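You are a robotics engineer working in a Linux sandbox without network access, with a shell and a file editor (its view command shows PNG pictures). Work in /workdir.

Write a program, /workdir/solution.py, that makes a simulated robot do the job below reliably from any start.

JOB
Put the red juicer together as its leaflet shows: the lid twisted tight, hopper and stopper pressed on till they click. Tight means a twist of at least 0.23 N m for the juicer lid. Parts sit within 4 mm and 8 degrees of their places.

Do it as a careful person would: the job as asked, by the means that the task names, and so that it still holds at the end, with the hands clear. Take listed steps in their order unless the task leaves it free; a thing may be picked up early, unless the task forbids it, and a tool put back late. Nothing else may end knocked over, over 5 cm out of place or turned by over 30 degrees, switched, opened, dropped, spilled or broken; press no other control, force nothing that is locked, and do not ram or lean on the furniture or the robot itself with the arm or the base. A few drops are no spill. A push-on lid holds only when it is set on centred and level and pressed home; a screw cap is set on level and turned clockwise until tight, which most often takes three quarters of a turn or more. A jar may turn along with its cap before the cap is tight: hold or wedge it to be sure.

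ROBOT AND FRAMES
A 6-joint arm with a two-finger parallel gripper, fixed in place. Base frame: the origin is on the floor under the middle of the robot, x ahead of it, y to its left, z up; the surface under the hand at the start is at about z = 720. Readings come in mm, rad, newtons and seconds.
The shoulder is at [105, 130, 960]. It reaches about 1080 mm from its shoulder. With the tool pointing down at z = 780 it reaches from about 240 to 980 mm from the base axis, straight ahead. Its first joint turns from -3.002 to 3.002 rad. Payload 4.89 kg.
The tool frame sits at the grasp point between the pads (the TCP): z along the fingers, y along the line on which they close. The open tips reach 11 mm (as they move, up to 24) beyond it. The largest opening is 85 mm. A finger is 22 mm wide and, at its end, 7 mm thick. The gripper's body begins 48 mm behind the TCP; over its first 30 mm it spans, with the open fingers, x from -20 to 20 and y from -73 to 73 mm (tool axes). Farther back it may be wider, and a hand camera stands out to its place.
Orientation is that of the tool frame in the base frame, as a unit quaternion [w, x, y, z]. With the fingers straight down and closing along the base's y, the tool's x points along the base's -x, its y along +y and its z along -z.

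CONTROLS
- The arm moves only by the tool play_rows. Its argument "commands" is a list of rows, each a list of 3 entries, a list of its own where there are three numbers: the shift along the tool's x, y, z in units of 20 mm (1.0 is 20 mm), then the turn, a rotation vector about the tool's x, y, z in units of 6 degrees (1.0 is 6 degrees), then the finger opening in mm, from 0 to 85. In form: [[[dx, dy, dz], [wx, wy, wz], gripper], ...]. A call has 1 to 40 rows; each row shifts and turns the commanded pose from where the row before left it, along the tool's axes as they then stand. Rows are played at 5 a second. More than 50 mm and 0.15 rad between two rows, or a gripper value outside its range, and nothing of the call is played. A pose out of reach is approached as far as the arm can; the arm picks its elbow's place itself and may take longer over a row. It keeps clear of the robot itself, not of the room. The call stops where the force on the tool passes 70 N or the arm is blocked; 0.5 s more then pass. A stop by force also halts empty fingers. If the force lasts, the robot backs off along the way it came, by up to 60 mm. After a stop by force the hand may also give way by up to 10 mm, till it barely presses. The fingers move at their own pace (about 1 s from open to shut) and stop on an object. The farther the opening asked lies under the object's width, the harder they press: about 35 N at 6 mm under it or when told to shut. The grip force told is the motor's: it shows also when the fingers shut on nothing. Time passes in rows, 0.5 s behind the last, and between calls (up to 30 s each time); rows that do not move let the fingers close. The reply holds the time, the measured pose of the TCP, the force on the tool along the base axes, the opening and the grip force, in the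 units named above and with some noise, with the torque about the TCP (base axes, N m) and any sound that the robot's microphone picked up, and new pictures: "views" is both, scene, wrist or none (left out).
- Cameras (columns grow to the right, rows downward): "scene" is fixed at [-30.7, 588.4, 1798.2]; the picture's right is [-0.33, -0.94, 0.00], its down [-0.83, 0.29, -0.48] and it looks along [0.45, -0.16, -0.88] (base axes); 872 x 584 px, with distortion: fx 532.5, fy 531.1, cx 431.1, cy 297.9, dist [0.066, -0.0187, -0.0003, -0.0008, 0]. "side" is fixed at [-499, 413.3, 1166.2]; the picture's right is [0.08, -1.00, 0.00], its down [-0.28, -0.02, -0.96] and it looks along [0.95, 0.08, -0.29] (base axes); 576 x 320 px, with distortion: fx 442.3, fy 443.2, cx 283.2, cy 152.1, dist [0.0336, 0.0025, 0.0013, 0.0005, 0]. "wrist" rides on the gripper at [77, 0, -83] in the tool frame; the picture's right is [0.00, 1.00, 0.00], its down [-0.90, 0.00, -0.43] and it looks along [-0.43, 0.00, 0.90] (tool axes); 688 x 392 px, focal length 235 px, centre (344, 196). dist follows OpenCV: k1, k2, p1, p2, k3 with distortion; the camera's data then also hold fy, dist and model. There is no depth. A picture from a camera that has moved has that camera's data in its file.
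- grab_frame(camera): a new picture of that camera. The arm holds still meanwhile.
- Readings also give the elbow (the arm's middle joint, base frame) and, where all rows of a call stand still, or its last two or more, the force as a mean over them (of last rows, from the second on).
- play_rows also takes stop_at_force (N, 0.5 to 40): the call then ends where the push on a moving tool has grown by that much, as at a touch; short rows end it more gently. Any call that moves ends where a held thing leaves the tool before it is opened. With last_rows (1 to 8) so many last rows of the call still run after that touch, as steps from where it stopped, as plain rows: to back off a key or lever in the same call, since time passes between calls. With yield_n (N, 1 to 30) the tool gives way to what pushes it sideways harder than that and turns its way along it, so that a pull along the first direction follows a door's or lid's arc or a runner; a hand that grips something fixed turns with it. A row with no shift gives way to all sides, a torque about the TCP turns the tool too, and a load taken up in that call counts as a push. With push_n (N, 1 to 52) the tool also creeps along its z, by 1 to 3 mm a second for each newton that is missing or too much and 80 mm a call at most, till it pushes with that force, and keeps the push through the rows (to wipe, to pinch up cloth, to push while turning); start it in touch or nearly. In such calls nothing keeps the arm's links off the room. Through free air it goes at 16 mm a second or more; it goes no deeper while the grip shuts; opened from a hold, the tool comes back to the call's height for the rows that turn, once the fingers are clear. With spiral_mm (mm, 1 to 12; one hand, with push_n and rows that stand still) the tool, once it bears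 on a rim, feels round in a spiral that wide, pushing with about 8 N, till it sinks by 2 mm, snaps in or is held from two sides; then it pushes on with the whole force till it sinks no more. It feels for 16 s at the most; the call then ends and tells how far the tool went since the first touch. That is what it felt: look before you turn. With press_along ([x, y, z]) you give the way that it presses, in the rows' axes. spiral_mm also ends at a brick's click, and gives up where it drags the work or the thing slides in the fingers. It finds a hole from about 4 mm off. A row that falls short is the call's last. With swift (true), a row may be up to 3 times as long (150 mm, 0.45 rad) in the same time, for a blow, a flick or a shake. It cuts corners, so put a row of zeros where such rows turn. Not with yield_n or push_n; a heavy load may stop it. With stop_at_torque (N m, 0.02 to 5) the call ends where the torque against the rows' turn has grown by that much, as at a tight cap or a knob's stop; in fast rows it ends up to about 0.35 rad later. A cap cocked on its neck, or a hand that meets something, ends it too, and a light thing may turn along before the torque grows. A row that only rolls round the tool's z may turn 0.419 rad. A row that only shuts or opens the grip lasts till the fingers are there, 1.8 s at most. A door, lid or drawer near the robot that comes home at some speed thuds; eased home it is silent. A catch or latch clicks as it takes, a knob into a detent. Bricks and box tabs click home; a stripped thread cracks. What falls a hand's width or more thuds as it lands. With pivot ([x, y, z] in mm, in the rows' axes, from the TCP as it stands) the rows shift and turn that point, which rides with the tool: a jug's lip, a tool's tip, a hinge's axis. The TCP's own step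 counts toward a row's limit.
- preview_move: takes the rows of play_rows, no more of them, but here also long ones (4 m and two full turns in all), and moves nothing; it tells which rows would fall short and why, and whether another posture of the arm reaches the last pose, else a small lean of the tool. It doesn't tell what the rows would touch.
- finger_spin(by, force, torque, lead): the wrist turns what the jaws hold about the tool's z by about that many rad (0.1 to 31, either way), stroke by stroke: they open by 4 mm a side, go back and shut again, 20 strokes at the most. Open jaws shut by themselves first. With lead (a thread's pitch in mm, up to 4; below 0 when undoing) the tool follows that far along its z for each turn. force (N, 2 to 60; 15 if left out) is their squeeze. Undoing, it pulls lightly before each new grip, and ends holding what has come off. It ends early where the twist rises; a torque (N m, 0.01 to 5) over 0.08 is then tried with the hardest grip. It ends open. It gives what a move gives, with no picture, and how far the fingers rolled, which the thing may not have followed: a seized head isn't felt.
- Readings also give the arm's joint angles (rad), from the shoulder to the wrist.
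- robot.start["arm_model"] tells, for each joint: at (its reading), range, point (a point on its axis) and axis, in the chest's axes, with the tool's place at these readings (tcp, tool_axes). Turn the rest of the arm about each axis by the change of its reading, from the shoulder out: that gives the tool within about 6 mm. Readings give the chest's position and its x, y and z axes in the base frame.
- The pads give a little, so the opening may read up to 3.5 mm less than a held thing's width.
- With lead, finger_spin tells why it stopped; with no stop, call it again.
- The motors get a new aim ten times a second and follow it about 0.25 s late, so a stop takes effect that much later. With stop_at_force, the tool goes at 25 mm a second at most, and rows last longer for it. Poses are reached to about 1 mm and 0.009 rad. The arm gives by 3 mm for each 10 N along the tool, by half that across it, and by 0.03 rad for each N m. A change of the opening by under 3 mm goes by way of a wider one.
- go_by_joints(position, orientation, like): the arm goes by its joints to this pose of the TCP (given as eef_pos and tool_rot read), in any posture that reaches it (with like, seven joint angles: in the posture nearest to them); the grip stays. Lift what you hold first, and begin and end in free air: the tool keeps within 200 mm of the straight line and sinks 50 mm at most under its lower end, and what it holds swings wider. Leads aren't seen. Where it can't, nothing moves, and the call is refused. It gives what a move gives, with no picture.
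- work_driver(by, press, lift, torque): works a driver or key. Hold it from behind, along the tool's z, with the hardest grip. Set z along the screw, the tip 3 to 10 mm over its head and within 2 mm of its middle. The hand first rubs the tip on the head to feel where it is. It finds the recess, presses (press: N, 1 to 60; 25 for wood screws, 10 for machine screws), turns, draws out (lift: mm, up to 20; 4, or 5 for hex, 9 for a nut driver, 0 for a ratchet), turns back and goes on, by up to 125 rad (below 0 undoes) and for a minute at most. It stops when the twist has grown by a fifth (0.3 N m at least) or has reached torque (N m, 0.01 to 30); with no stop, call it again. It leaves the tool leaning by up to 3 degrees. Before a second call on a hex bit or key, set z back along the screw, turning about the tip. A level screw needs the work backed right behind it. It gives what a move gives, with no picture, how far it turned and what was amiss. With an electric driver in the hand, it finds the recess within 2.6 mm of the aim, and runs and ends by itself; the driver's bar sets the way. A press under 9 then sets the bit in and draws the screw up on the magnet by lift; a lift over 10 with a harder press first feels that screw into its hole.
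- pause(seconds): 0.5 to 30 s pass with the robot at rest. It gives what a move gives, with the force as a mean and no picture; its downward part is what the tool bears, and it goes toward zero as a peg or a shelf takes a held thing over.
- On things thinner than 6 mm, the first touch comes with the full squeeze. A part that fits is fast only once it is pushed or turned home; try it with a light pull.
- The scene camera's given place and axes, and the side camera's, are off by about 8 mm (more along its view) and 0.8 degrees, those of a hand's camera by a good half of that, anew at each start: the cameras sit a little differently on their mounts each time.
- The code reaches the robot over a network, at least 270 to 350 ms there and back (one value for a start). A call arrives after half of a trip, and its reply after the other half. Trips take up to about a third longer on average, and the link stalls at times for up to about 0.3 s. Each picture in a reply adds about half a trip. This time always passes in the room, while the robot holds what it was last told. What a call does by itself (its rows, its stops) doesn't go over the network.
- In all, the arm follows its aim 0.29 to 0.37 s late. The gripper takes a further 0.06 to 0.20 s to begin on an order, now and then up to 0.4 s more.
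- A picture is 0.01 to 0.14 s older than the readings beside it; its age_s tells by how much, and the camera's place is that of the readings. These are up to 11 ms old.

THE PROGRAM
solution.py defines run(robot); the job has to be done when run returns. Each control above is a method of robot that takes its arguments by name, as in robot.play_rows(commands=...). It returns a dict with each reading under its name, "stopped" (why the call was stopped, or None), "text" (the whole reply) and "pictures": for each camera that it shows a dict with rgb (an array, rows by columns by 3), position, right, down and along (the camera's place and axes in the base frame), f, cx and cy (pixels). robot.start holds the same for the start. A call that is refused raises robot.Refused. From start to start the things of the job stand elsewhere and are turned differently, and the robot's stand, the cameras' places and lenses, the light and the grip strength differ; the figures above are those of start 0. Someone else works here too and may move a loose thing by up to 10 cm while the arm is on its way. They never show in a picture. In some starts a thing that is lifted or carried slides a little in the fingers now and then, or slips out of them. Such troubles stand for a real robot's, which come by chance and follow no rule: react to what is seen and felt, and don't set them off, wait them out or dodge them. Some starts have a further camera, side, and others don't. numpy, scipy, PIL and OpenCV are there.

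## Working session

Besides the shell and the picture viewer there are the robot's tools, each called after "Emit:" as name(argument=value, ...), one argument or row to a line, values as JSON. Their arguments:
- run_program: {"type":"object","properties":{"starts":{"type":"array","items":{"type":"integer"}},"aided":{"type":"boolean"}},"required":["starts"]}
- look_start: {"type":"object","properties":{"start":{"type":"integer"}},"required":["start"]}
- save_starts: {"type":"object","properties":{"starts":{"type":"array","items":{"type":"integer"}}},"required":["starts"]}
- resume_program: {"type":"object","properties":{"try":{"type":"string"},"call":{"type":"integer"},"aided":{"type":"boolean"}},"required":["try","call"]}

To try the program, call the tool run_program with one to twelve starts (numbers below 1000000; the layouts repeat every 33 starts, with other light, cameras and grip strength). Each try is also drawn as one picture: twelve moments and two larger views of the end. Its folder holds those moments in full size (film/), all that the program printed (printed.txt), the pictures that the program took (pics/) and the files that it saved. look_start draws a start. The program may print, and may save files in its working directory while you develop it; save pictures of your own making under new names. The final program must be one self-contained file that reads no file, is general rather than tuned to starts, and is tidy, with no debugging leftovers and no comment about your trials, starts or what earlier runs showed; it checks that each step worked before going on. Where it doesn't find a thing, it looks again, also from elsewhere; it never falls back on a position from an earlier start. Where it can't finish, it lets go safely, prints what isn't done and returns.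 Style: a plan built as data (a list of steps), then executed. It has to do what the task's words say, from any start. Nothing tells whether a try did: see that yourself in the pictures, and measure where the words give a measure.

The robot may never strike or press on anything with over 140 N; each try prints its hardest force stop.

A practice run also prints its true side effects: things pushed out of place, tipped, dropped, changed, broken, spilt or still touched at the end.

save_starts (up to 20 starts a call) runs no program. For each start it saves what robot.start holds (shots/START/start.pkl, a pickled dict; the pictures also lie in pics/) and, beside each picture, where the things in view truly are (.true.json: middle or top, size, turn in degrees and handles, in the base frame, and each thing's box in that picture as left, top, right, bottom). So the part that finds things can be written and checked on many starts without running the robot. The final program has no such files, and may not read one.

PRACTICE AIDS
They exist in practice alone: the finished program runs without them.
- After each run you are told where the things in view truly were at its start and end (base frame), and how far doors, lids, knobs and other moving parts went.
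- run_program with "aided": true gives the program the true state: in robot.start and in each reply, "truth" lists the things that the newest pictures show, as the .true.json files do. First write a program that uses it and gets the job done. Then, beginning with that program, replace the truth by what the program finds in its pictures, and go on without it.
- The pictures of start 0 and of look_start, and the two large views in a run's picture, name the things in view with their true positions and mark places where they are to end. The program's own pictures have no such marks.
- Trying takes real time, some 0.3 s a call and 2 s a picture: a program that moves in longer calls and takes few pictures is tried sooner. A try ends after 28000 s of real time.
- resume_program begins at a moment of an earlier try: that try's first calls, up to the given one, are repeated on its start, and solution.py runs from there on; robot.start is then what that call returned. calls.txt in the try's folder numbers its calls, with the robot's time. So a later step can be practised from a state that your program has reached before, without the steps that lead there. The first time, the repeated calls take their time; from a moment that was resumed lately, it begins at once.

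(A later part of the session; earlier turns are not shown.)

Emit:
run_program(
  starts=[100,129,130,131,132,133,134,135,136,137,138,139],
)

```text
start 100: the program ran to its end; ended at 972 s after 261 calls; force stops 0; side effects: none; picture: runs/022_start100/film.png
truly, at the start (base frame, mm): juice jug middle [610.0, 198.0, 770.0], turned -168.0 degrees; pulp cup middle [800.0, 293.0, 772.0], turned -137.0 degrees; froth sieve middle [384.0, 419.0, 736.0], turned -129.0 degrees; juicer bowl middle [344.0, 841.0, 762.0], turned 140.0 degrees; hub seal middle [700.0, 591.0, 733.0], turned -9.0 degrees; wiper frame middle [92.0, 803.0, 754.0], turned -23.0 degrees; strainer cone middle [721.0, 390.0, 765.0], turned 161.0 degrees; juicer auger middle [275.0, 532.0, 759.0], turned -91.0 degrees; food pusher middle [437.0, 283.0, 764.0], turned -8.0 degrees; juicer lid middle [243.0, 691.0, 770.0], turned 140.0 degrees; feed hopper middle [948.0, 371.0, 747.0], turned -115.0 degrees; drip stopper middle [525.0, 733.0, 739.0], turned 32.0 degrees
truly, at the end (base frame, mm): juice jug middle [617.0, 497.0, 782.0], turned 135.0 degrees; pulp cup middle [456.0, 660.0, 782.0], turned 135.0 degrees; froth sieve middle [617.0, 496.0, 825.0], turned 134.0 degrees; juicer bowl middle [537.0, 576.0, 897.0], turned -45.0 degrees; hub seal middle [536.0, 577.0, 873.0], turned -11.0 degrees; wiper frame middle [536.0, 577.0, 894.0], turned -23.0 degrees; strainer cone middle [536.0, 579.0, 905.0], turned 162.0 degrees; juicer auger middle [536.0, 578.0, 912.0], turned -99.0 degrees; food pusher middle [535.0, 578.0, 1003.0], turned -54.0 degrees; juicer lid middle [536.0, 578.0, 961.0], turned 50.0 degrees; feed hopper middle [536.0, 578.0, 1012.0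], turned -115.0 degrees; drip stopper middle [603.0, 510.0, 886.0], turned 166.0 degrees
#21 aside stopper
#76 the froth sieve has slipped out
#261 The juicer is put together.

start 129: the program ran to its end; ended at 813 s after 226 calls; force stops 0; side effects: none; picture: runs/022_start129/film.png
truly, at the start (base frame, mm): juice jug middle [788.0, 262.0, 772.0], turned 162.0 degrees; pulp cup middle [718.0, 177.0, 772.0], turned 9.0 degrees; froth sieve middle [845.0, 470.0, 737.0], turned -116.0 degrees; juicer bowl middle [435.0, 771.0, 762.0], turned -45.0 degrees; hub seal middle [425.0, 303.0, 725.0], turned -33.0 degrees; wiper frame middle [175.0, 747.0, 754.0], turned -38.0 degrees; strainer cone middle [945.0, 384.0, 763.0], turned -47.0 degrees; juicer auger middle [537.0, 397.0, 762.0], turned -60.0 degrees; food pusher middle [291.0, 433.0, 764.0], turned -75.0 degrees; juicer lid middle [345.0, 635.0, 770.0], turned -45.0 degrees; feed hopper middle [962.0, 187.0, 750.0], turned 168.0 degrees; drip stopper middle [658.0, 631.0, 739.0], turned -76.0 degrees
truly, at the end (base frame, mm): juice jug middle [687.0, 427.0, 782.0], turned 135.0 degrees; pulp cup middle [525.0, 589.0, 782.0], turned -45.0 degrees; froth sieve middle [687.0, 429.0, 825.0], turned 135.0 degrees; juicer bowl middle [608.0, 506.0, 897.0], turned -44.0 degrees; hub seal middle [606.0, 507.0, 873.0], turned -31.0 degrees; wiper frame middle [606.0, 507.0, 894.0], turned -37.0 degrees; strainer cone middle [607.0, 507.0, 905.0], turned -45.0 degrees; juicer auger middle [607.0, 508.0, 912.0], turned -51.0 degrees; food pusher middle [606.0, 507.0, 1003.0], turned -59.0 degrees; juicer lid middle [607.0, 507.0, 961.0], turned -135.0 degrees; feed hopper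 middle [607.0, 507.0, 1012.0], turned -176.0 degrees; drip stopper middle [675.0, 440.0, 886.0], turned 29.0 degrees
#17 aside stopper
#226 The juicer is put together.

start 130: the program ran to its end; ended at 391 s after 96 calls; force stops 0; side effects: none; picture: runs/022_start130/film.png
truly, at the start (base frame, mm): juice jug middle [823.0, -333.0, 772.0], turned -101.0 degrees; pulp cup middle [761.0, -516.0, 772.0], turned 140.0 degrees; froth sieve middle [564.0, -143.0, 736.0], turned -66.0 degrees; juicer bowl middle [853.0, 238.0, 762.0], turned -90.0 degrees; hub seal middle [550.0, -301.0, 725.0], turned -178.0 degrees; wiper frame middle [673.0, 381.0, 754.0], turned -156.0 degrees; strainer cone middle [955.0, -186.0, 762.0], turned -3.0 degrees; juicer auger middle [912.0, -48.0, 762.0], turned -86.0 degrees; food pusher middle [643.0, -287.0, 772.0], turned 172.0 degrees; juicer lid middle [616.0, 212.0, 770.0], turned 23.0 degrees; feed hopper middle [912.0, -563.0, 746.0], turned 70.0 degrees; drip stopper middle [647.0, -418.0, 739.0], turned 74.0 degrees
truly, at the end (base frame, mm): juice jug middle [788.0, -186.0, 782.0], turned 90.0 degrees; pulp cup middle [789.0, 45.0, 782.0], turned 90.0 degrees; froth sieve middle [789.0, -185.0, 825.0], turned -90.0 degrees; juicer bowl middle [788.0, -67.0, 909.0], turned 111.0 degrees; hub seal middle [550.0, -301.0, 725.0], turned -178.0 degrees; wiper frame middle [673.0, 381.0, 754.0], turned -156.0 degrees; strainer cone middle [955.0, -186.0, 762.0], turned -3.0 degrees; juicer auger middle [912.0, -48.0, 762.0], turned -86.0 degrees; food pusher middle [643.0, -287.0, 772.0], turned 172.0 degrees; juicer lid middle [616.0, 212.0, 770.0], turned 23.0 degrees; feed hopper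 middle [912.0, -563.0, 746.0], turned 70.0 degrees; drip stopper middle [647.0, -418.0, 739.0], turned 74.0 degrees
#89 the bowl does not go into its place
#90 there is no place to put the bowl down
#91 there is no place to put the bowl down
#92 there is no place to put the bowl down
#92 Giving up: the bowl does not go into its place.
#96 Not done: bowl, hub seal, wiper frame, strainer, auger, lid, hopper, p

start 131: the program ran to its end; ended at 926 s after 256 calls; force stops 0; side effects: none; picture: runs/022_start131/film.png
truly, at the start (base frame, mm): juice jug middle [845.0, 132.0, 772.0], turned -140.0 degrees; pulp cup middle [877.0, 486.0, 772.0], turned -140.0 degrees; froth sieve middle [502.0, 421.0, 739.0], turned 36.0 degrees; juicer bowl middle [506.0, 771.0, 762.0], turned -45.0 degrees; hub seal middle [595.0, 207.0, 725.0], turned 165.0 degrees; wiper frame middle [235.0, 801.0, 752.0], turned 119.0 degrees; strainer cone middle [808.0, 252.0, 765.0], turned -57.0 degrees; juicer auger middle [443.0, 496.0, 762.0], turned -144.0 degrees; food pusher middle [779.0, 675.0, 741.0], turned -23.0 degrees; juicer lid middle [416.0, 635.0, 770.0], turned -45.0 degrees; feed hopper middle [1086.0, 299.0, 748.0], turned -34.0 degrees; drip stopper middle [714.0, 214.0, 739.0], turned -119.0 degrees; packing ring middle [653.0, 342.0, 733.0], turned 135.0 degrees; juicer base middle [677.0, 508.0, 815.0], turned -45.0 degrees; oak board middle [646.0, 490.0, 724.0], turned -45.0 degrees
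truly, at the end (base frame, mm): juice jug middle [758.0, 426.0, 782.0], turned 135.0 degrees; pulp cup middle [595.0, 590.0, 782.0], turned 135.0 degrees; froth sieve middle [758.0, 426.0, 825.0], turned -45.0 degrees; juicer bowl middle [679.0, 506.0, 897.0], turned -44.0 degrees; hub seal middle [678.0, 507.0, 873.0], turned 163.0 degrees; wiper frame middle [677.0, 507.0, 894.0], turned 121.0 degrees; strainer cone middle [678.0, 508.0, 905.0], turned -55.0 degrees; juicer auger middle [677.0, 508.0, 912.0], turned -154.0 degrees; food pusher middle [678.0, 508.0, 1003.0], turned -20.0 degrees; juicer lid middle [678.0, 507.0, 961.0], turned -134.0 degrees; feed hopper middle [678.0, 507.0, 1012.0], turned -34.0 degrees; drip stopper middle [747.0, 441.0, 886.0], turned -29.0 degrees
#19 aside pusher
#136 the strainer does not sit in its place
#256 The juicer is put together.

start 132: the program ran to its end; ended at 380 s after 94 calls; force stops 0; side effects: none; picture: runs/022_start132/film.png
truly, at the start (base frame, mm): juice jug middle [598.0, 168.0, 772.0], turned 120.0 degrees; pulp cup middle [664.0, 32.0, 772.0], turned -67.0 degrees; froth sieve middle [409.0, 267.0, 738.0], turned 20.0 degrees; juicer bowl middle [400.0, 665.0, 762.0], turned -45.0 degrees; hub seal middle [762.0, 366.0, 733.0], turned 41.0 degrees; wiper frame middle [165.0, 616.0, 754.0], turned -132.0 degrees; strainer cone middle [877.0, 317.0, 762.0], turned 128.0 degrees; juicer auger middle [470.0, 181.0, 758.0], turned 127.0 degrees; food pusher middle [368.0, 358.0, 772.0], turned -3.0 degrees; juicer lid middle [293.0, 500.0, 770.0], turned 73.0 degrees; feed hopper middle [999.0, 165.0, 747.0], turned 130.0 degrees; drip stopper middle [780.0, 69.0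, 739.0], turned 14.0 degrees
truly, at the end (base frame, mm): juice jug middle [654.0, 321.0, 782.0], turned -45.0 degrees; pulp cup middle [491.0, 483.0, 782.0], turned 135.0 degrees; froth sieve middle [654.0, 320.0, 825.0], turned -45.0 degrees; juicer bowl middle [573.0, 400.0, 897.0], turned -45.0 degrees; hub seal middle [762.0, 366.0, 733.0], turned 41.0 degrees; wiper frame middle [165.0, 616.0, 754.0], turned -132.0 degrees; strainer cone middle [877.0, 317.0, 762.0], turned 128.0 degrees; juicer auger middle [470.0, 181.0, 758.0], turned 127.0 degrees; food pusher middle [368.0, 359.0, 772.0], turned -3.0 degrees; juicer lid middle [294.0, 500.0, 770.0], turned 73.0 degrees; feed hopper middle [999.0, 165.0, 747.0], turned 130.0 degrees; drip stopper middle [780.0, 69.0, 739.0], turned 14.0 degrees
#87 the bowl does not go into its place
#88 there is no place to put the bowl down
#89 there is no place to put the bowl down
#90 there is no place to put the bowl down
#90 Giving up: the bowl does not go into its place.
#94 Not done: bowl, hub seal, wiper frame, strainer, auger, lid, hopper, p

start 133: the program ran to its end; ended at 427 s after 112 calls; force stops 0; side effects: none; picture: runs/022_start133/film.png
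truly, at the start (base frame, mm): juice jug middle [610.0, 198.0, 770.0], turned -168.0 degrees; pulp cup middle [800.0, 293.0, 772.0], turned -137.0 degrees; froth sieve middle [384.0, 419.0, 736.0], turned -129.0 degrees; juicer bowl middle [344.0, 841.0, 762.0], turned 140.0 degrees; hub seal middle [700.0, 591.0, 733.0], turned -9.0 degrees; wiper frame middle [92.0, 803.0, 754.0], turned -23.0 degrees; strainer cone middle [721.0, 390.0, 765.0], turned 161.0 degrees; juicer auger middle [275.0, 532.0, 759.0], turned -91.0 degrees; food pusher middle [437.0, 283.0, 764.0], turned -8.0 degrees; juicer lid middle [243.0, 691.0, 770.0], turned 140.0 degrees; feed hopper middle [948.0, 371.0, 747.0], turned -115.0 degrees; drip stopper middle [525.0, 733.0, 739.0], turned 32.0 degrees
truly, at the end (base frame, mm): juice jug middle [454.0, 660.0, 782.0], turned -45.0 degrees; pulp cup middle [617.0, 496.0, 782.0], turned -45.0 degrees; froth sieve middle [453.0, 659.0, 825.0], turned -45.0 degrees; juicer bowl middle [534.0, 582.0, 903.0], turned 131.0 degrees; hub seal middle [700.0, 591.0, 733.0], turned -9.0 degrees; wiper frame middle [92.0, 803.0, 754.0], turned -23.0 degrees; strainer cone middle [721.0, 390.0, 765.0], turned 161.0 degrees; juicer auger middle [275.0, 532.0, 759.0], turned -90.0 degrees; food pusher middle [437.0, 283.0, 764.0], turned -8.0 degrees; juicer lid middle [243.0, 691.0, 770.0], turned 140.0 degrees; feed hopper middle [949.0, 372.0, 747.0], turned -115.0 degrees; drip stopper middle [549.0, 308.0, 739.0], turned 77.0 degrees
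truly, parts that move: brown box front bottom flap turns from 90 (shut) to 0 (open) degrees: 0 at the start, 0 to 0 on the way, 0 at the end
#17 aside stopper
#105 the bowl does not go into its place
#106 there is no place to put the bowl down
#107 there is no place to put the bowl down
#108 there is no place to put the bowl down
#108 Giving up: the bowl does not go into its place.
#112 Not done: bowl, hub seal, wiper frame, strainer, auger, lid, hopper, p

start 134: the program ran to its end; ended at 952 s after 258 calls; force stops 0; side effects: none; picture: runs/022_start134/film.png
truly, at the start (base frame, mm): juice jug middle [720.0, 228.0, 772.0], turned 126.0 degrees; pulp cup middle [543.0, 303.0, 772.0], turned -59.0 degrees; froth sieve middle [339.0, 298.0, 731.0], turned 80.0 degrees; juicer bowl middle [329.0, 807.0, 762.0], turned -45.0 degrees; hub seal middle [495.0, 208.0, 725.0], turned 120.0 degrees; wiper frame middle [97.0, 865.0, 753.0], turned -112.0 degrees; strainer cone middle [745.0, 526.0, 762.0], turned 115.0 degrees; juicer auger middle [244.0, 399.0, 754.0], turned 144.0 degrees; food pusher middle [705.0, 600.0, 742.0], turned 148.0 degrees; juicer lid middle [191.0, 621.0, 770.0], turned -77.0 degrees; feed hopper middle [840.0, 276.0, 750.0], turned -112.0 degrees; drip stopper middle [756.0, 400.0, 739.0], turned 42.0 degrees; packing ring middle [476.0, 377.0, 733.0], turned 135.0 degrees
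truly, at the end (base frame, mm): juice jug middle [582.0, 461.0, 782.0], turned -45.0 degrees; pulp cup middle [419.0, 623.0, 782.0], turned 136.0 degrees; froth sieve middle [582.0, 462.0, 825.0], turned -45.0 degrees; juicer bowl middle [502.0, 541.0, 897.0], turned -45.0 degrees; hub seal middle [501.0, 543.0, 873.0], turned 124.0 degrees; wiper frame middle [501.0, 543.0, 894.0], turned -110.0 degrees; strainer cone middle [499.0, 542.0, 905.0], turned 115.0 degrees; juicer auger middle [501.0, 543.0, 912.0], turned 135.0 degrees; food pusher middle [500.0, 542.0, 1003.0], turned 137.0 degrees; juicer lid middle [500.0, 542.0, 961.0], turned -166.0 degrees; feed hopper middle [500.0, 542.0, 1012.0], turned -95.0 degrees
#210 the pusher sits badly in the fingers
#258 The juicer is put together.

start 135: the program ran to its end; ended at 905 s after 264 calls; force stops 0; side effects: none; picture: runs/022_start135/film.png
truly, at the start (base frame, mm): juice jug middle [689.0, 594.0, 768.0], turned -22.0 degrees; pulp cup middle [645.0, 168.0, 772.0], turned -116.0 degrees; froth sieve middle [501.0, 228.0, 736.0], turned -108.0 degrees; juicer bowl middle [329.0, 807.0, 762.0], turned -45.0 degrees; hub seal middle [424.0, 399.0, 733.0], turned -121.0 degrees; wiper frame middle [83.0, 824.0, 754.0], turned 41.0 degrees; strainer cone middle [738.0, 405.0, 765.0], turned -45.0 degrees; juicer auger middle [589.0, 665.0, 759.0], turned 63.0 degrees; food pusher middle [148.0, 478.0, 764.0], turned 132.0 degrees; juicer lid middle [251.0, 664.0, 770.0], turned 53.0 degrees; feed hopper middle [890.0, 316.0, 750.0], turned -69.0 degrees; drip stopper middle [600.0, 361.0, 739.0], turned 50.0 degrees
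truly, at the end (base frame, mm): juice jug middle [581.0, 461.0, 782.0], turned 135.0 degrees; pulp cup middle [419.0, 624.0, 782.0], turned 135.0 degrees; froth sieve middle [580.0, 461.0, 825.0], turned -45.0 degrees; juicer bowl middle [501.0, 542.0, 897.0], turned -44.0 degrees; hub seal middle [499.0, 544.0, 873.0], turned 180.0 degrees; wiper frame middle [499.0, 544.0, 894.0], turned 37.0 degrees; strainer cone middle [501.0, 544.0, 905.0], turned -44.0 degrees; juicer auger middle [501.0, 543.0, 912.0], turned 65.0 degrees; food pusher middle [499.0, 544.0, 1003.0], turned 132.0 degrees; juicer lid middle [500.0, 544.0, 962.0], turned -34.0 degrees; feed hopper middle [500.0, 544.0, 1012.0], turned -69.0 degrees; drip stopper middle [569.0, 477.0, 886.0], turned 163.0 degrees
truly, parts that move: brown box back bottom flap turns from 90 (shut) to 0 (open) degrees: 0 at the start, 0 to 0 on the way, 0 at the end; brown box left bottom flap turns from 90 (shut) to 0 (open) degrees: 0 at the start, 0 to 0 on the way, 0 at the end
#89 the arm was stopped on its way (stopped in row 9: the held thing left 
#225 aside stopper
#264 The juicer is put together.

start 136: the program ran to its end; ended at 782 s after 233 calls; force stops 0; side effects: none; picture: runs/022_start136/film.png
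truly, at the start (base frame, mm): juice jug middle [833.0, -135.0, 771.0], turned -34.0 degrees; pulp cup middle [597.0, -479.0, 772.0], turned 170.0 degrees; froth sieve middle [668.0, -333.0, 739.0], turned -73.0 degrees; juicer bowl middle [753.0, 238.0, 762.0], turned -90.0 degrees; hub seal middle [437.0, -11.0, 725.0], turned -71.0 degrees; wiper frame middle [600.0, 378.0, 754.0], turned 83.0 degrees; strainer cone middle [844.0, -330.0, 762.0], turned 145.0 degrees; juicer auger middle [438.0, -158.0, 754.0], turned -28.0 degrees; food pusher middle [525.0, -355.0, 772.0], turned -163.0 degrees; juicer lid middle [507.0, 191.0, 770.0], turned -11.0 degrees; feed hopper middle [808.0, -538.0, 748.0], turned -21.0 degrees; drip stopper middle [563.0, 31.0, 739.0], turned -40.0 degrees; juicer base middle [688.0, -70.0, 815.0], turned -90.0 degrees; oak board middle [653.0, -60.0, 724.0], turned -90.0 degrees
truly, at the end (base frame, mm): juice jug middle [688.0, -185.0, 782.0], turned -90.0 degrees; pulp cup middle [689.0, 46.0, 782.0], turned 89.0 degrees; froth sieve middle [688.0, -185.0, 825.0], turned -90.0 degrees; juicer bowl middle [688.0, -71.0, 897.0], turned -89.0 degrees; hub seal middle [688.0, -69.0, 873.0], turned -71.0 degrees; wiper frame middle [689.0, -71.0, 894.0], turned 84.0 degrees; strainer cone middle [689.0, -70.0, 905.0], turned 147.0 degrees; juicer auger middle [688.0, -70.0, 912.0], turned -21.0 degrees; food pusher middle [689.0, -70.0, 1003.0], turned -18.0 degrees; juicer lid middle [688.0, -69.0, 961.0], turned -100.0 degrees; feed hopper middle [688.0, -69.0, 1012.0], turned -19.0 degrees; drip stopper middle [690.0, -165.0, 886.0], turned 36.0 degrees; juicer base middle [688.0, -70.0, 815.0], turned -90.0 degrees; packing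 ring middle [553.0, -170.0, 733.0], turned 90.0 degrees; oak board middle [653.0, -60.0, 724.0], turned -90.0 degrees
#233 The juicer is put together.

start 137: the program ran to its end; ended at 832 s after 215 calls; force stops 0; side effects: none; picture: runs/022_start137/film.png
truly, at the start (base frame, mm): juice jug middle [613.0, 278.0, 772.0], turned -155.0 degrees; pulp cup middle [723.0, 236.0, 772.0], turned -64.0 degrees; froth sieve middle [723.0, 571.0, 739.0], turned 57.0 degrees; juicer bowl middle [329.0, 878.0, 762.0], turned -45.0 degrees; hub seal middle [201.0, 604.0, 729.0], turned -35.0 degrees; wiper frame middle [77.0, 933.0, 752.0], turned 22.0 degrees; strainer cone middle [677.0, 433.0, 765.0], turned -115.0 degrees; juicer auger middle [343.0, 469.0, 760.0], turned -139.0 degrees; food pusher middle [418.0, 338.0, 741.0], turned 131.0 degrees; juicer lid middle [163.0, 729.0, 770.0], turned -117.0 degrees; feed hopper middle [906.0, 405.0, 749.0], turned 63.0 degrees; drip stopper middle [359.0, 568.0, 739.0], turned 83.0 degrees
truly, at the end (base frame, mm): juice jug middle [582.0, 532.0, 782.0], turned 135.0 degrees; pulp cup middle [419.0, 696.0, 782.0], turned 135.0 degrees; froth sieve middle [581.0, 533.0, 825.0], turned -44.0 degrees; juicer bowl middle [502.0, 612.0, 897.0], turned -44.0 degrees; hub seal middle [501.0, 613.0, 873.0], turned -34.0 degrees; wiper frame middle [501.0, 612.0, 894.0], turned 22.0 degrees; strainer cone middle [500.0, 613.0, 905.0], turned -115.0 degrees; juicer auger middle [501.0, 614.0, 912.0], turned -156.0 degrees; food pusher middle [501.0, 613.0, 1003.0], turned -98.0 degrees; juicer lid middle [501.0, 613.0, 961.0], turned 155.0 degrees; feed hopper middle [501.0, 613.0, 1012.0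], turned 64.0 degrees; drip stopper middle [570.0, 546.0, 886.0], turned 129.0 degrees
#215 The juicer is put together.

start 138: the program ran to its end; ended at 784 s after 220 calls; force stops 0; side effects: none; picture: runs/022_start138/film.png
truly, at the start (base frame, mm): juice jug middle [822.0, 474.0, 772.0], turned -134.0 degrees; pulp cup middle [914.0, 86.0, 772.0], turned -122.0 degrees; froth sieve middle [750.0, 89.0, 739.0], turned 163.0 degrees; juicer bowl middle [470.0, 736.0, 762.0], turned -45.0 degrees; hub seal middle [510.0, 184.0, 725.0], turned -90.0 degrees; wiper frame middle [255.0, 728.0, 754.0], turned -55.0 degrees; strainer cone middle [964.0, 356.0, 764.0], turned -100.0 degrees; juicer auger middle [518.0, 282.0, 759.0], turned 14.0 degrees; food pusher middle [511.0, 436.0, 772.0], turned -54.0 degrees; juicer lid middle [346.0, 516.0, 770.0], turned 68.0 degrees; feed hopper middle [1063.0, 219.0, 748.0], turned -2.0 degrees; drip stopper middle [446.0, 351.0, 731.0], turned -29.0 degrees
truly, at the end (base frame, mm): juice jug middle [723.0, 391.0, 782.0], turned -45.0 degrees; pulp cup middle [561.0, 552.0, 782.0], turned 135.0 degrees; froth sieve middle [723.0, 390.0, 825.0], turned -45.0 degrees; juicer bowl middle [643.0, 471.0, 897.0], turned -45.0 degrees; hub seal middle [642.0, 473.0, 873.0], turned -72.0 degrees; wiper frame middle [643.0, 472.0, 894.0], turned -57.0 degrees; strainer cone middle [641.0, 473.0, 905.0], turned -103.0 degrees; juicer auger middle [642.0, 472.0, 912.0], turned 24.0 degrees; food pusher middle [641.0, 472.0, 1003.0], turned -55.0 degrees; juicer lid middle [641.0, 472.0, 961.0], turned -20.0 degrees; feed hopper middle [641.0, 472.0, 1012.0], turned -2.0 degrees; drip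 stopper middle [709.0, 404.0, 886.0], turned 31.0 degrees
#220 The juicer is put together.

start 139: the program ran to its end; ended at 828 s after 230 calls; force stops 0; side effects: none; picture: runs/022_start139/film.png
truly, at the start (base frame, mm): juice jug middle [431.0, 300.0, 770.0], turned -152.0 degrees; pulp cup middle [582.0, 158.0, 771.0], turned -141.0 degrees; froth sieve middle [519.0, 242.0, 739.0], turned -76.0 degrees; juicer bowl middle [329.0, 807.0, 762.0], turned -45.0 degrees; hub seal middle [312.0, 665.0, 733.0], turned -97.0 degrees; wiper frame middle [118.0, 805.0, 754.0], turned 128.0 degrees; strainer cone middle [766.0, 426.0, 765.0], turned 21.0 degrees; juicer auger middle [287.0, 357.0, 754.0], turned -127.0 degrees; food pusher middle [614.0, 586.0, 772.0], turned 120.0 degrees; juicer lid middle [158.0, 592.0, 770.0], turned -12.0 degrees; feed hopper middle [851.0, 191.0, 747.0], turned -26.0 degrees; drip stopper middle [240.0, 503.0, 731.0], turned 126.0 degrees; juicer base middle [501.0, 543.0, 815.0], turned -45.0 degrees; oak board middle [469.0, 525.0, 724.0], turned -45.0 degrees; packing ring middle [476.0, 377.0, 733.0], turned 135.0 degrees
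truly, at the end (base frame, mm): juice jug middle [583.0, 462.0, 782.0], turned 135.0 degrees; pulp cup middle [420.0, 624.0, 782.0], turned 136.0 degrees; froth sieve middle [584.0, 462.0, 825.0], turned 135.0 degrees; juicer bowl middle [502.0, 541.0, 897.0], turned -44.0 degrees; hub seal middle [501.0, 543.0, 873.0], turned -97.0 degrees; wiper frame middle [501.0, 544.0, 894.0], turned 122.0 degrees; strainer cone middle [502.0, 543.0, 905.0], turned 19.0 degrees; juicer auger middle [501.0, 543.0, 912.0], turned -156.0 degrees; food pusher middle [501.0, 543.0, 1003.0], turned 133.0 degrees; juicer lid middle [501.0, 543.0, 962.0], turned -146.0 degrees; feed hopper middle [501.0, 543.0, 1012.0], turned 2.0 degrees; drip stopper middle [570.0, 476.0, 886.0], turned 172.0 degrees
#230 The juicer is put together.
```

```bash
cd /workdir && for s in 130 132 133; do echo "######## $s"; grep "^calibrate" runs/022_start$s/log.txt; grep -A45 "===== bowl" runs/022_start$s/log.txt | cut -c1-160 | head -48; done
```

```text
######## 130
calibrate True 791.1,-76.8,732.2 y-90 t0.8 788.1,-69.9,728.2 y-90 t0.0 [1.7,-0.7,4.7]r[-0.3,0.5,0.7]
===== bowl
  #64 play18P  [844.9,210.5,905.8]F[0.3,0.0,-0.5] w85.3
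  #65 play15P  [825.3,256.7,906.4]F[0.3,0.2,0.0] w85.3
measure bowl 853.4,240.1,728.5 y76 t0.0 0.5
pick bowl w4 pitch0 roll-4
  #66 play8P  [838.3,295.0,846.2]F[-0.1,-0.9,-0.3] w21.7
measure bowl 853.5,240.1,728.2 y75 t0.0 0.51
  #67 play1 stop6 [838.4,298.0,807.0]F[0.2,-0.5,0.5] w21.7
  #68 play2P stop6 [839.8,295.3,798.3]F[-0.4,0.2,0.8] w21.7
  #69 play4  [839.6,295.3,798.4]F[-1.3,-0.6,-0.1] w5.0
  #70 play3P  [838.3,294.0,834.4]F[0.6,0.1,-2.1] w5.0
inhand [0.4,1.0,-0.3]r[0.7,-0.2,-0.2] at 852.3,239.4,763.4 y74 t0.8 0.51
  #71 play38P  [816.8,-119.5,987.7]F[-0.8,0.1,-1.6] w5.0
inhand [0.5,1.2,-0.7]r[0.6,-0.2,-1.5] at 788.1,-70.1,917.0 y-91 t0.1 0.54
lower 788.1,-69.9,863.2 y-90 t0.0 drop 0.0
  #72 play2 stop6 [817.8,-119.0,976.2]F[-0.4,0.7,-2.4]T[-0.1,-0.07,-0.01] w5.0
  #73 play2P stop5 [818.3,-118.7,945.6]F[0.6,-0.4,-1.2]T[-0.09,-0.08,0.02] w5.0 stopped in row 1: FORCE
inhand [0.6,1.0,-0.6]r[0.4,-0.3,-3.5] at 789.0,-69.6,875.1 y-92 t0.0 0.58
  #74 play8 push10 spir4 [818.2,-120.5,943.6]F[2.3,6.4,4.7]T[0.35,-0.28,-0.18] w5.0 the tool went since the first touch: [0.1, -1.8, -1.7]
  #75 play2P  [818.2,-120.6,943.6]F[2.7,5.8,5.4]T[0.38,-0.21,-0.19] w5.0
inhand [1.3,-1.9,2.2]r[-3.8,-1.7,-3.3] at 786.9,-71.1,876.4 y-93 t3.9 0.6
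  #76 play2P  [817.2,-123.9,974.7]F[-0.1,-0.4,-2.3] w5.0
inhand [2.0,-1.9,1.4]r[-3.0,-2.2,-2.1] at 784.7,-76.5,906.3 y-91 t4.2 0.6
  #77 play2 stop6 [816.3,-119.2,974.9]F[0.8,-0.7,-2.7] w5.0
  #78 play2P stop5 [816.8,-119.0,943.8]F[0.1,0.5,-1.9] w5.0 stopped in row 1: FORCE
inhand [2.3,-2.0,1.3]r[-3.1,-2.4,-2.2] at 788.3,-69.6,875.1 y-90 t0.0 0.59
  #79 play8 push10 spir4 [818.7,-119.6,942.1]F[-0.8,1.2,3.7] w5.0 the tool went since the first touch: [2.0, -0.6, -1.4]
  #80 play2P  [818.7,-119.6,942.1]F[0.3,0.9,2.8] w5.0
inhand [4.0,-5.7,4.1]r[-6.9,-3.8,-0.4] at 788.1,-71.2,875.6 y-90 t3.6 0.59
  #81 play2P  [818.7,-121.4,974.2]F[0.8,-0.8,-2.3] w5.0
inhand [3.8,-5.7,4.1]r[-7.0,-3.6,1.1] at 788.0,-73.0,907.8 y-89 t3.8 0.58
  #82 play2 stop6 [813.7,-120.1,973.4]F[0.5,-0.2,-1.8]T[-0.12,-0.05,0.02] w5.0
  #83 play2 stop6 [813.3,-121.0,973.1]F[0.0,0.5,-2.3]T[-0.1,-0.07,-0.02] w5.0
  #84 play2 stop6 [812.6,-120.3,973.2]F[0.0,0.3,-1.3] w5.0
  #85 play2 stop6 [813.8,-121.0,973.7]F[0.0,-0.6,-2.1] w5.0
  #86 play2P stop5 [814.2,-120.9,941.7]F[-0.2,0.5,-2.6] w5.0 stopped in row 1: FORCE
inhand [3.8,-5.7,4.2]r[-7.1,-3.6,1.1] at 789.2,-70.0,874.8 y-90 t0.2 0.58
  #87 play8 push10 spir4 [814.4,-119.0,940.4]F[3.2,-2.6,3.7]T[0.14,-0.16,-0.16] w5.0 the tool went since the first touch: [0.3, 2.1, -1.4]
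  #88 play2P  [814.4,-118.8,940.4]F[3.6,-1.5,3.3]T[0.09,-0.13,-0.12] w5.0
inhand [5.9,-9.2,6.8]r[-10.8,-5.2,2.3] at 785.8,-70.1,875.4 y-88 t2.7 0.59
  #89 play2P  [812.6,-117.6,972.4]F[-0.6,0.3,-1.4] w5.0
inhand [6.3,-9.4,6.4]r[-10.5,-5.3,3.5] at 783.3,-69.7,906.9 y-86 t2.9 0.58
!!! the bowl does not go into its place
  #90 play2P  [812.8,-117.7,982.0]F[0.0,0.0,-1.8] w5.0
inhand [6.3,-9.4,6.4]r[-10.5,-5.3,3.6] at 783.5,-69.8,916.4 y-86 t2.9 0.57
!!! there is no place to put the bowl down
######## 132
calibrate True 568.9,407.5,731.4 y-45 t0.6 571.3,401.5,727.9 y-45 t0.0 [-4.9,-4.2,1.2]r[-0.3,-0.3,0.1]
===== bowl
  #63 play19P  [405.6,694.0,904.3]F[0.4,0.1,0.2] w85.0
  #64 play14P  [369.3,669.2,905.8]F[0.0,-0.3,-0.3] w85.0
measure bowl 398.2,667.1,728.0 y-69 t0.0 0.54
pick bowl w4 pitch0 roll-2
  #65 play8P  [441.2,630.7,845.9]F[-1.2,0.6,-0.2] w22.4
measure bowl 398.0,667.1,728.2 y-69 t0.0 0.55
  #66 play1 stop6 [443.8,629.8,805.9]F[-0.4,0.1,0.1] w22.4
  #67 play2P stop6 [442.4,630.8,799.7]F[0.8,0.1,-0.1] w22.4
  #68 play4  [442.4,630.7,799.8]F[0.5,0.4,0.1]T[0.06,-0.13,-0.07] w3.9
  #69 play3P  [443.0,631.6,835.1]F[0.0,-0.5,-2.2]T[-0.08,-0.09,-0.02] w3.9
inhand [1.0,-0.2,-1.8]r[0.2,-0.2,0.9] at 398.8,666.8,762.7 y-68 t0.5 0.49
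  #70 play17P  [627.9,387.2,991.5]F[-0.4,-1.1,-2.0]T[-0.04,-0.13,-0.05] w3.9
inhand [1.2,-0.2,-2.0]r[0.0,-0.3,1.8] at 573.1,402.2,919.3 y-44 t0.2 0.51
lower 571.3,401.5,862.9 y-45 t0.0 drop 0.0
  #71 play2 stop6 [625.6,385.3,977.6]F[0.2,-0.1,-3.1]T[-0.02,-0.12,-0.01] w3.9
  #72 play2 stop6 [625.5,385.4,977.8]F[0.3,0.0,-2.2]T[-0.02,-0.14,0.03] w3.9
  #73 play2P stop5 [626.0,385.5,946.8]F[0.1,-0.7,-2.3]T[-0.04,-0.11,0.05] w3.9 stopped in row 1: FORCE
inhand [1.0,-0.4,-1.7]r[-0.1,-0.1,1.2] at 571.2,401.6,875.0 y-46 t0.2 0.51
  #74 play8 push10 spir4 [625.4,388.6,945.6]F[-0.1,2.1,6.7]T[0.16,-0.14,0.02] w3.9 the tool went since the first touch: [-0.7, 3.1, -1.0]
  #75 play2P  [625.4,388.4,945.6]F[0.1,2.5,6.3]T[0.17,-0.11,0.02] w3.9
inhand [1.6,-1.4,-0.6]r[-1.2,-0.7,2.2] at 569.8,401.7,874.8 y-42 t0.4 0.52
  #76 play2P  [625.4,387.1,980.8]F[-0.2,0.4,-2.0]T[-0.07,-0.11,0.02] w3.9
inhand [1.6,-1.4,-0.7]r[-1.2,-0.7,2.4] at 569.7,399.9,909.9 y-42 t0.9 0.52
  #77 play2 stop6 [625.3,384.8,976.8]F[0.7,-0.1,-2.5]T[-0.06,-0.13,-0.02] w3.9
  #78 play2 stop6 [625.7,384.9,976.8]F[0.9,-0.2,-2.2]T[-0.02,-0.14,0.01] w3.9
  #79 play2P stop5 [626.2,385.2,945.9]F[1.3,0.4,0.8]T[-0.06,-0.11,-0.01] w3.9 stopped in row 1: FORCE
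inhand [1.4,-1.6,-0.5]r[-1.4,-0.5,3.2] at 571.7,402.1,875.0 y-44 t0.2 0.51
  #80 play8 push10 spir4 [626.5,386.4,944.5]F[1.7,0.7,4.6]T[0.11,-0.18,-0.04] w3.9 the tool went since the first touch: [0.5, 1.3, -1.1]
  #81 play2P  [626.5,386.3,944.5]F[1.7,0.4,5.3]T[0.08,-0.12,-0.07] w3.9
inhand [1.3,-1.9,0.9]r[-2.0,-0.5,4.3] at 571.1,400.0,874.7 y-40 t0.5 0.52
  #82 play2P  [626.6,387.6,977.8]F[0.3,-0.1,-1.2]T[-0.01,-0.13,0.0] w3.9
inhand [1.5,-1.9,0.7]r[-1.9,-0.7,4.3] at 571.2,400.8,907.8 y-40 t0.7 0.55
  #83 play2 stop6 [624.7,383.0,976.6]F[-0.5,-0.2,-1.8]T[-0.05,-0.13,0.03] w3.9
  #84 play2P stop5 [625.6,382.5,944.6]F[-0.5,0.1,-2.0]T[-0.05,-0.12,-0.01] w3.9 stopped in row 1: FORCE
inhand [1.5,-1.9,0.8]r[-2.0,-0.7,4.5] at 571.8,401.3,874.8 y-45 t0.2 0.53
  #85 play8 push10 spir4 [626.0,383.3,944.2]F[-7.1,-2.3,5.8]T[-0.26,0.2,0.17] w3.9 the tool went since the first touch: [0.2, 0.9, -0.6]
  #86 play2P  [626.2,383.2,944.2]F[-6.3,-1.2,5.6]T[-0.26,0.18,0.18] w3.9
inhand [1.5,-1.6,1.4]r[-1.3,-0.4,5.6] at 572.2,403.3,875.6 y-45 t0.7 0.47
  #87 play2P  [626.0,385.0,976.8]F[-0.7,0.3,-2.7]T[-0.05,-0.16,0.02] w3.9
inhand [1.4,-1.2,1.1]r[-1.2,-0.6,5.7] at 573.1,406.2,907.5 y-46 t0.5 0.52
!!! the bowl does not go into its place
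  #88 play2P  [626.2,385.1,986.8]F[-0.5,-0.3,-2.0]T[-0.06,-0.12,0.0] w3.9
inhand [1.3,-1.2,1.0]r[-1.2,-0.6,5.7] at 573.3,406.3,917.4 y-46 t0.5 0.53
!!! there is no place to put the bowl down
  #89 play2P  [626.2,384.1,996.3]F[-0.3,-0.9,-2.2]T[-0.06,-0.11,0.01] w3.9
######## 133
calibrate True 543.3,587.0,725.7 y-45 t0.1 535.9,578.1,727.9 y135 t0.0 [-3.3,-1.6,-2.8]r[0.3,-0.1,-0.4]
===== bowl
  #79 play7P  [319.5,830.7,901.0]F[0.2,-0.4,0.0] w85.3
  #80 play15P  [361.1,820.7,901.2]F[0.2,0.4,0.1] w85.3
measure bowl 345.3,840.1,727.6 y140 t0.0 0.64
pick bowl w4 pitch0 roll9
  #81 play12P  [389.3,803.0,846.2]F[0.2,-0.5,0.1] w22.5
measure bowl 345.2,840.0,728.0 y140 t0.0 0.64
  #82 play1 stop6 [388.6,803.2,808.6]F[0.0,-0.8,0.4] w22.5
  #83 play2P stop6 [388.8,803.2,798.2]F[0.2,0.3,0.6] w22.5
  #84 play4  [388.7,803.1,798.4]F[-0.7,-0.6,1.1] w5.1
  #85 play3P  [390.0,802.7,833.8]F[0.5,0.4,-2.7] w5.1
inhand [-0.8,-0.1,-0.9]r[0.0,-0.1,0.4] at 347.5,839.7,762.2 y140 t0.2 0.67
  #86 play17P  [575.8,538.4,989.8]F[0.1,0.7,-1.8] w5.1
inhand [-1.5,-0.0,-0.6]r[0.0,0.3,-0.1] at 536.9,578.2,918.5 y135 t0.6 0.69
lower 535.9,578.1,862.9 y135 t0.0 drop 0.0
  #87 play2 stop6 [574.4,538.1,976.8]F[0.1,-0.2,-2.6] w5.1
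  #88 play2 stop6 [576.5,537.9,976.7]F[0.3,-0.1,-1.7] w5.1
  #89 play2 stop6 [575.5,537.4,977.1]F[-0.3,0.5,-1.7] w5.1
  #90 play2P stop5 [575.1,538.2,945.3]F[1.2,-0.3,-1.3] w5.1 stopped in row 1: FORCE
inhand [-1.6,0.2,-0.5]r[0.2,0.3,-0.0] at 535.1,577.8,874.7 y135 t0.3 0.68
  #91 play8 push10 spir4 [577.6,540.7,944.6]F[0.8,-2.3,5.9]T[-0.1,-0.2,-0.03] w5.1 the tool went since the first touch: [2.2, 2.4, -0.8]
  #92 play2P  [577.5,540.9,944.6]F[1.3,-2.6,6.8]T[-0.1,-0.22,-0.02] w5.1
inhand [-1.9,1.5,0.2]r[1.7,0.6,-0.1] at 535.8,577.3,874.2 y138 t1.6 0.67
  #93 play2P  [577.0,541.8,976.5]F[-0.5,0.3,-2.4] w5.1
inhand [-1.8,1.6,0.3]r[1.8,0.5,0.0] at 534.4,578.1,906.6 y138 t1.8 0.68
  #94 play2 stop6 [575.2,537.3,975.3]F[-0.4,-0.1,-1.3] w5.1
  #95 play2P stop5 [574.7,537.7,944.2]F[0.5,1.2,-0.6]T[-0.11,-0.11,-0.01] w5.1 stopped in row 1: FORCE
inhand [-1.7,1.6,0.5]r[1.8,0.4,0.1] at 535.1,577.9,874.8 y135 t0.2 0.65
  #96 play8 push10 spir4 [571.1,535.5,943.9]F[5.3,-0.1,5.2]T[-0.11,-0.26,-0.21] w5.7 the tool went since the first touch: [-3.5, -2.5, -0.4]
  #97 play2P  [571.1,535.9,943.8]F[5.3,-0.4,5.3]T[-0.18,-0.22,-0.21] w5.7
inhand [-2.4,-3.1,1.0]r[-1.2,1.0,-2.3] at 534.7,577.9,874.7 y134 t3.2 0.65
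  #98 play2P  [569.0,534.8,976.2]F[0.1,0.4,-2.6] w5.3
inhand [-1.5,-1.0,1.8]r[-1.1,0.2,-0.1] at 529.6,575.5,908.1 y137 t2.7 0.66
  #99 play2 stop6 [576.4,539.1,974.2]F[0.4,0.4,-2.1]T[-0.12,-0.06,-0.04] w5.3
  #100 play2 stop6 [576.0,539.4,973.8]F[-1.2,0.0,-2.5] w5.3
  #101 play2 stop6 [575.8,538.6,974.4]F[-0.1,0.0,-2.8] w5.3
  #102 play2P stop5 [577.2,537.9,942.7]F[0.6,-0.3,-2.2] w5.3 stopped in row 1: FORCE
inhand [-1.5,-0.5,1.9]r[-0.6,0.1,-0.4] at 536.9,577.5,874.6 y135 t0.4 0.66
  #103 play8 push10 spir4 [580.6,544.3,942.8]F[-7.4,-4.0,7.2]T[-0.23,0.16,0.24] w5.9 the tool went since the first touch: [3.4, 6.1, -0.2]
  #104 play2P  [580.8,544.3,942.8]F[-6.1,-2.9,7.6]T[-0.2,0.13,0.29] w5.9
inhand [-2.3,4.6,1.1]r[1.5,0.3,3.7] at 537.3,579.6,874.0 y138 t2.9 0.52
  #105 play2P  [582.0,545.1,975.8]F[0.4,-0.4,-2.5] w5.3
inhand [-0.9,1.5,0.9]r[2.1,0.4,-0.1] at 540.2,583.8,906.6 y134 t3.4 0.53
!!! the bowl does not go into its place
  #106 play2P  [582.0,544.6,986.2]F[0.3,0.1,-2.2] w5.3
inhand [-1.4,1.6,2.8]r[1.8,0.2,-0.5] at 540.9,582.8,918.6 y134 t3.1 0.67
```

```bash
cd /workdir && sed -n 225,337p src/a_shapes.py
```

```text
    sweep = dict(core=(32, 19))
    wall = Solid([(0, 0), (10, 0), (10, 88), (7.5, 88), (7.5, 3), (0, 3)], clear=clear, **sweep)
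    corners = [(10, 3, 10, 85, x, y) for x in (-32, 32) for y in (-19, 19)]
    return Shape([wall], rings([(9.6, 87.6), (7.4, 87.8), (9.3, 0.5)], **sweep), corners,
                 ("clear" if clear else "dark", rings([(7.4, 50), (7.4, 70), (10.1, 45)], step=9, **sweep)), 180, "x")


def juicer_base():
    tray, pocket = dict(core=(128, 26), square=True), dict(core=(33, 20), square=True)
    solids = [Solid([(0, 8), (64, 8), (64, 135), (0, 135)]), Solid(post(64, 135, 146.5, 60.4)),
              Solid(post(5, 135, 175)), Solid(post(40, 0, 8), **tray)]
    collar = rings([(63.7, 146.3), (61.8, 146.5), (60.4, 135)])
    edges = [collar[np.abs(collar[:, 1]) > 21], rings([(64, 123), (64, 8)]),
             rings([(39.7, 7.7), (40, 0)], step=5, **tray)]
    for x in (-POCKET, POCKET):
        solids.append(Solid(post(14, 8, 13, 10.5), at=(x, 0), **pocket))
        edges.append(rings([(11.9, 13)], at=(x, 0), step=5, **pocket))
    return Shape(solids, np.vstack(edges), [(64, 10, 64, 144), (4.7, 138, 4.7, 172)],
                 ("red", rings([(64.1, 40), (64.1, 90)], step=12)), 360)


def juicer_bowl():
    juice, pulp = dict(core=(22.3, 5), at=(85, 0), square=True), dict(core=(21, 11), at=(-81.5, 0), square=True)
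    solids = [Solid([(7, 0), (59, 0), (59, 68), (56, 68), (56, 4), (7, 4)], clear=True),
              Solid(post(10, 0, 16, 7)), Solid(post(5, 0, 18), **juice), Solid(post(5, 0, 27), **pulp)]
    spouts = np.vstack([rings([(5, 18), (5, 0)], **juice), rings([(5, 27), (5, 0)], **pulp)])
    spouts = spouts[np.abs(spouts[:, 0]) > 61]
    edges = [rings([(58.8, 68), (56, 68), (59, 0), (10, 16)]), spouts, ring(5.5, 18, at=(SPOUT_HOLE, 0))]
    return Shape(solids, np.vstack(edges), [(59, 3, 59, 65)], ("dark", line((-105, 0, 27), (-70, 0, 27))), 360, "z")


def round_shape(profile, edges, flanks, colour, painted, twin=""):
    return Shape([Solid(profile)], rings(edges), flanks, (colour, rings(painted, step=9)), twin=twin)


def froth_sieve():
    sweep = dict(core=(27, 14), square=True)
    frame = Solid([(7.5, 0), (11, 0), (11, 14), (15, 14), (15, 22), (10, 22), (7.5, 19)], **sweep)
    return Shape([frame], rings([(15, 21.7), (7.6, 19), (7.6, 2.5), (15, 14)], **sweep), (),
                 ("orange", ring(12, 22, step=8, **sweep)), 180)


SHAPES = {
    "base": juicer_base(),
    "pulp cup": beaker(clear=False),
    "juice jug": beaker(clear=True),
    "froth sieve": froth_sieve(),
    "bowl": juicer_bowl(),
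    "hub seal": round_shape(post(18.7, 0, 10, 11.5), [(18.7, 9.6), (11.5, 9.6), (18.7, 0.4), (11.5, 0.4)], (),
                            "orange", [(15, 10), (15, 0), (18.8, 5)], twin="x"),
    "wiper frame": Shape([Solid(post(53.5, 43, 53, 48.3)), Solid(post(53.5, 0, 9, 48.3))],
                         rings([(53.5, 53), (48.3, 52), (48.3, 43), (53.5, 43), (48.3, 9), (53.5, 9),
                                (48.3, 0), (52.5, 0)]), (),
                         ("grey", rings([(51, 53), (51, 0), (48.2, 48), (48.2, 4)], step=9)), twin="x"),
    "strainer": round_shape([(32, 0), (34.5, 0), (42, 56), (53.7, 56), (53.7, 75), (44.2, 75), (41.3, 72), (41, 56)],
                            [(53.6, 75), (44.2, 75), (41.3, 72), (53.7, 56), (34.5, 0), (32, 1)],
                            [(53.7, 57, 53.7, 74), (34.8, 2, 42, 54)], "dark", [(41.1, 64), (53.8, 65)]),
    "auger": round_shape([(0, 0), (28.5, 0), (28.5, 46.5), (13, 50), (13, 66.5), (11.5, 68), (0, 68)],
                         [(28.7, 46.7), (12, 67.5), (13, 50), (28.7, 1.5)], [(13, 51, 13, 66)],
                         "amber", [(6, 68), (13.1, 58), (21, 48.5), (28.6, 24), (18, 0)]),
    "lid": round_shape([(61, 0), (64, 0), (64, 35), (23, 35), (23, 85), (19, 85), (19, 32), (61, 32)],
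                       [(63.7, 34.4), (22.8, 85), (19.1, 85), (19, 34), (64, 0), (64, 5)],
                       [(23, 37, 23, 83), (64, 6, 64, 33)], "clear", [(42, 35)]),
    "hopper": round_shape([(23.5, 0), (27, 0), (27, 19), (51, 44), (47, 44), (22, 19), (19.2, 19), (19.2, 14),
                           (23.5, 14)], [(50.8, 44), (46.9, 44), (19.2, 18.7), (27, 0)],
                          [(27, 1, 27, 18), (28, 20, 50, 43)], "dark", [(35, 32), (27.1, 9)]),
    "pusher": round_shape([(0, 0), (18, 0), (18, 52), (22.5, 52), (22.5, 55), (13, 56), (13, 86), (11.3, 88), (0, 88)],
                          [(22.7, 53.6), (11.4, 87.8), (17.8, 0.7), (18, 52)], [(18, 3, 18, 50), (13, 58, 13, 85)],
                          "white", [(6, 88), (18.1, 25), (13.1, 72)]),
    "packing ring": round_shape(post(16, 0, 11, 6), [(15.8, 11), (6, 11), (16, 0)], (), "white", [(11, 11)]),
    "stopper": round_shape([(0, 0), (5.3, 0), (5.3, 9), (9.3, 9), (9.3, 22), (8.4, 23), (0, 23)],
                           [(8.9, 22.7), (9.1, 9.2), (5, 0.3)], [(9.3, 10, 9.3, 22), (5.3, 1, 5.3, 8)],
                           "red", [(4, 23), (9.4, 16), (5.4, 3)]),
}


# ---------------------------------------------------------------- the hand

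def tip_reach(opening):
    """How far the finger tips reach beyond the TCP at this opening."""
    return np.sqrt(57.0 ** 2 - (opening / 2 - 5) ** 2) - 32.5


def hand_pieces(opening):
    """The pads, the fingers' links and the hand, each as its 2 x 2 x 2 corners in the tool frame."""
    y, tip = opening / 2, tip_reach(opening)
    elbow = 62 + 0.15 * y
    links = [(11, (y, tip - 38), (y + 7, tip - 38), (y, tip), (y + 7, tip)),
             (8, (y + 7, tip - 42), (y + 14, tip - 42), (y + 7, tip - 12), (y + 11, tip - 12)),
             (13, (y + 4, tip - 52), (y + 30, tip - 56), (y + 2, tip - 38), (y + 28, tip - 44)),
             (19.5, (6, -78), (20, -82), (y + 1, tip - 41), (y + 13, tip - 42)),
             (13, (elbow - 14, -88), (elbow + 1, -88), (y + 18, tip - 50), (y + 32, tip - 50)),
             (9, (30, -95), (elbow, -95), (30, -70), (elbow, -72))]
    fingers = [[(x, side * b, c) for x in (-half, half) for b, c in corners]
               for half, *corners in links for side in (-1, 1)]
    boxes = [((-20, 20), (-19, 19), (-80, -50)), ((-32, 32), (-38, 38), (-92, -70)),
             ((-57, -35), (-16, 16), (-122, -68)), ((38, 103), (-16, 16), (-122, -72))]
    body = [[(a, b, c) for a in xs for c in zs for b in ys] for xs, ys, zs in boxes]
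    return np.array(fingers + body, float).reshape(-1, 2, 2, 2, 3)


def hand_skin(opening):
    """Points on the hand and on its camera, in the tool frame."""
    points = [rings([(40, z) for z in range(-190, -90, 16)], step=14)[:, :3]]
    for corners in hand_pieces(opening):
        front = corners[..., 2].max()
        step = 6 if front > 10 else 11 if front > -60 else 17
        shares = [np.linspace(0, 1, int(length(np.diff(corners, axis=axis)).max() / step) + 2) for axis in range(3)]
        grid = np.einsum("ai,bj,ck,ijkn->abcn", *(np.c_[1 - share, share] for share in shares), corners)
        outside = np.ones(grid.shape[:3], bool)
        outside[1:-1, 1:-1, 1:-1] = False
        points.append(grid[outside])
    return np.vstack(points)
```

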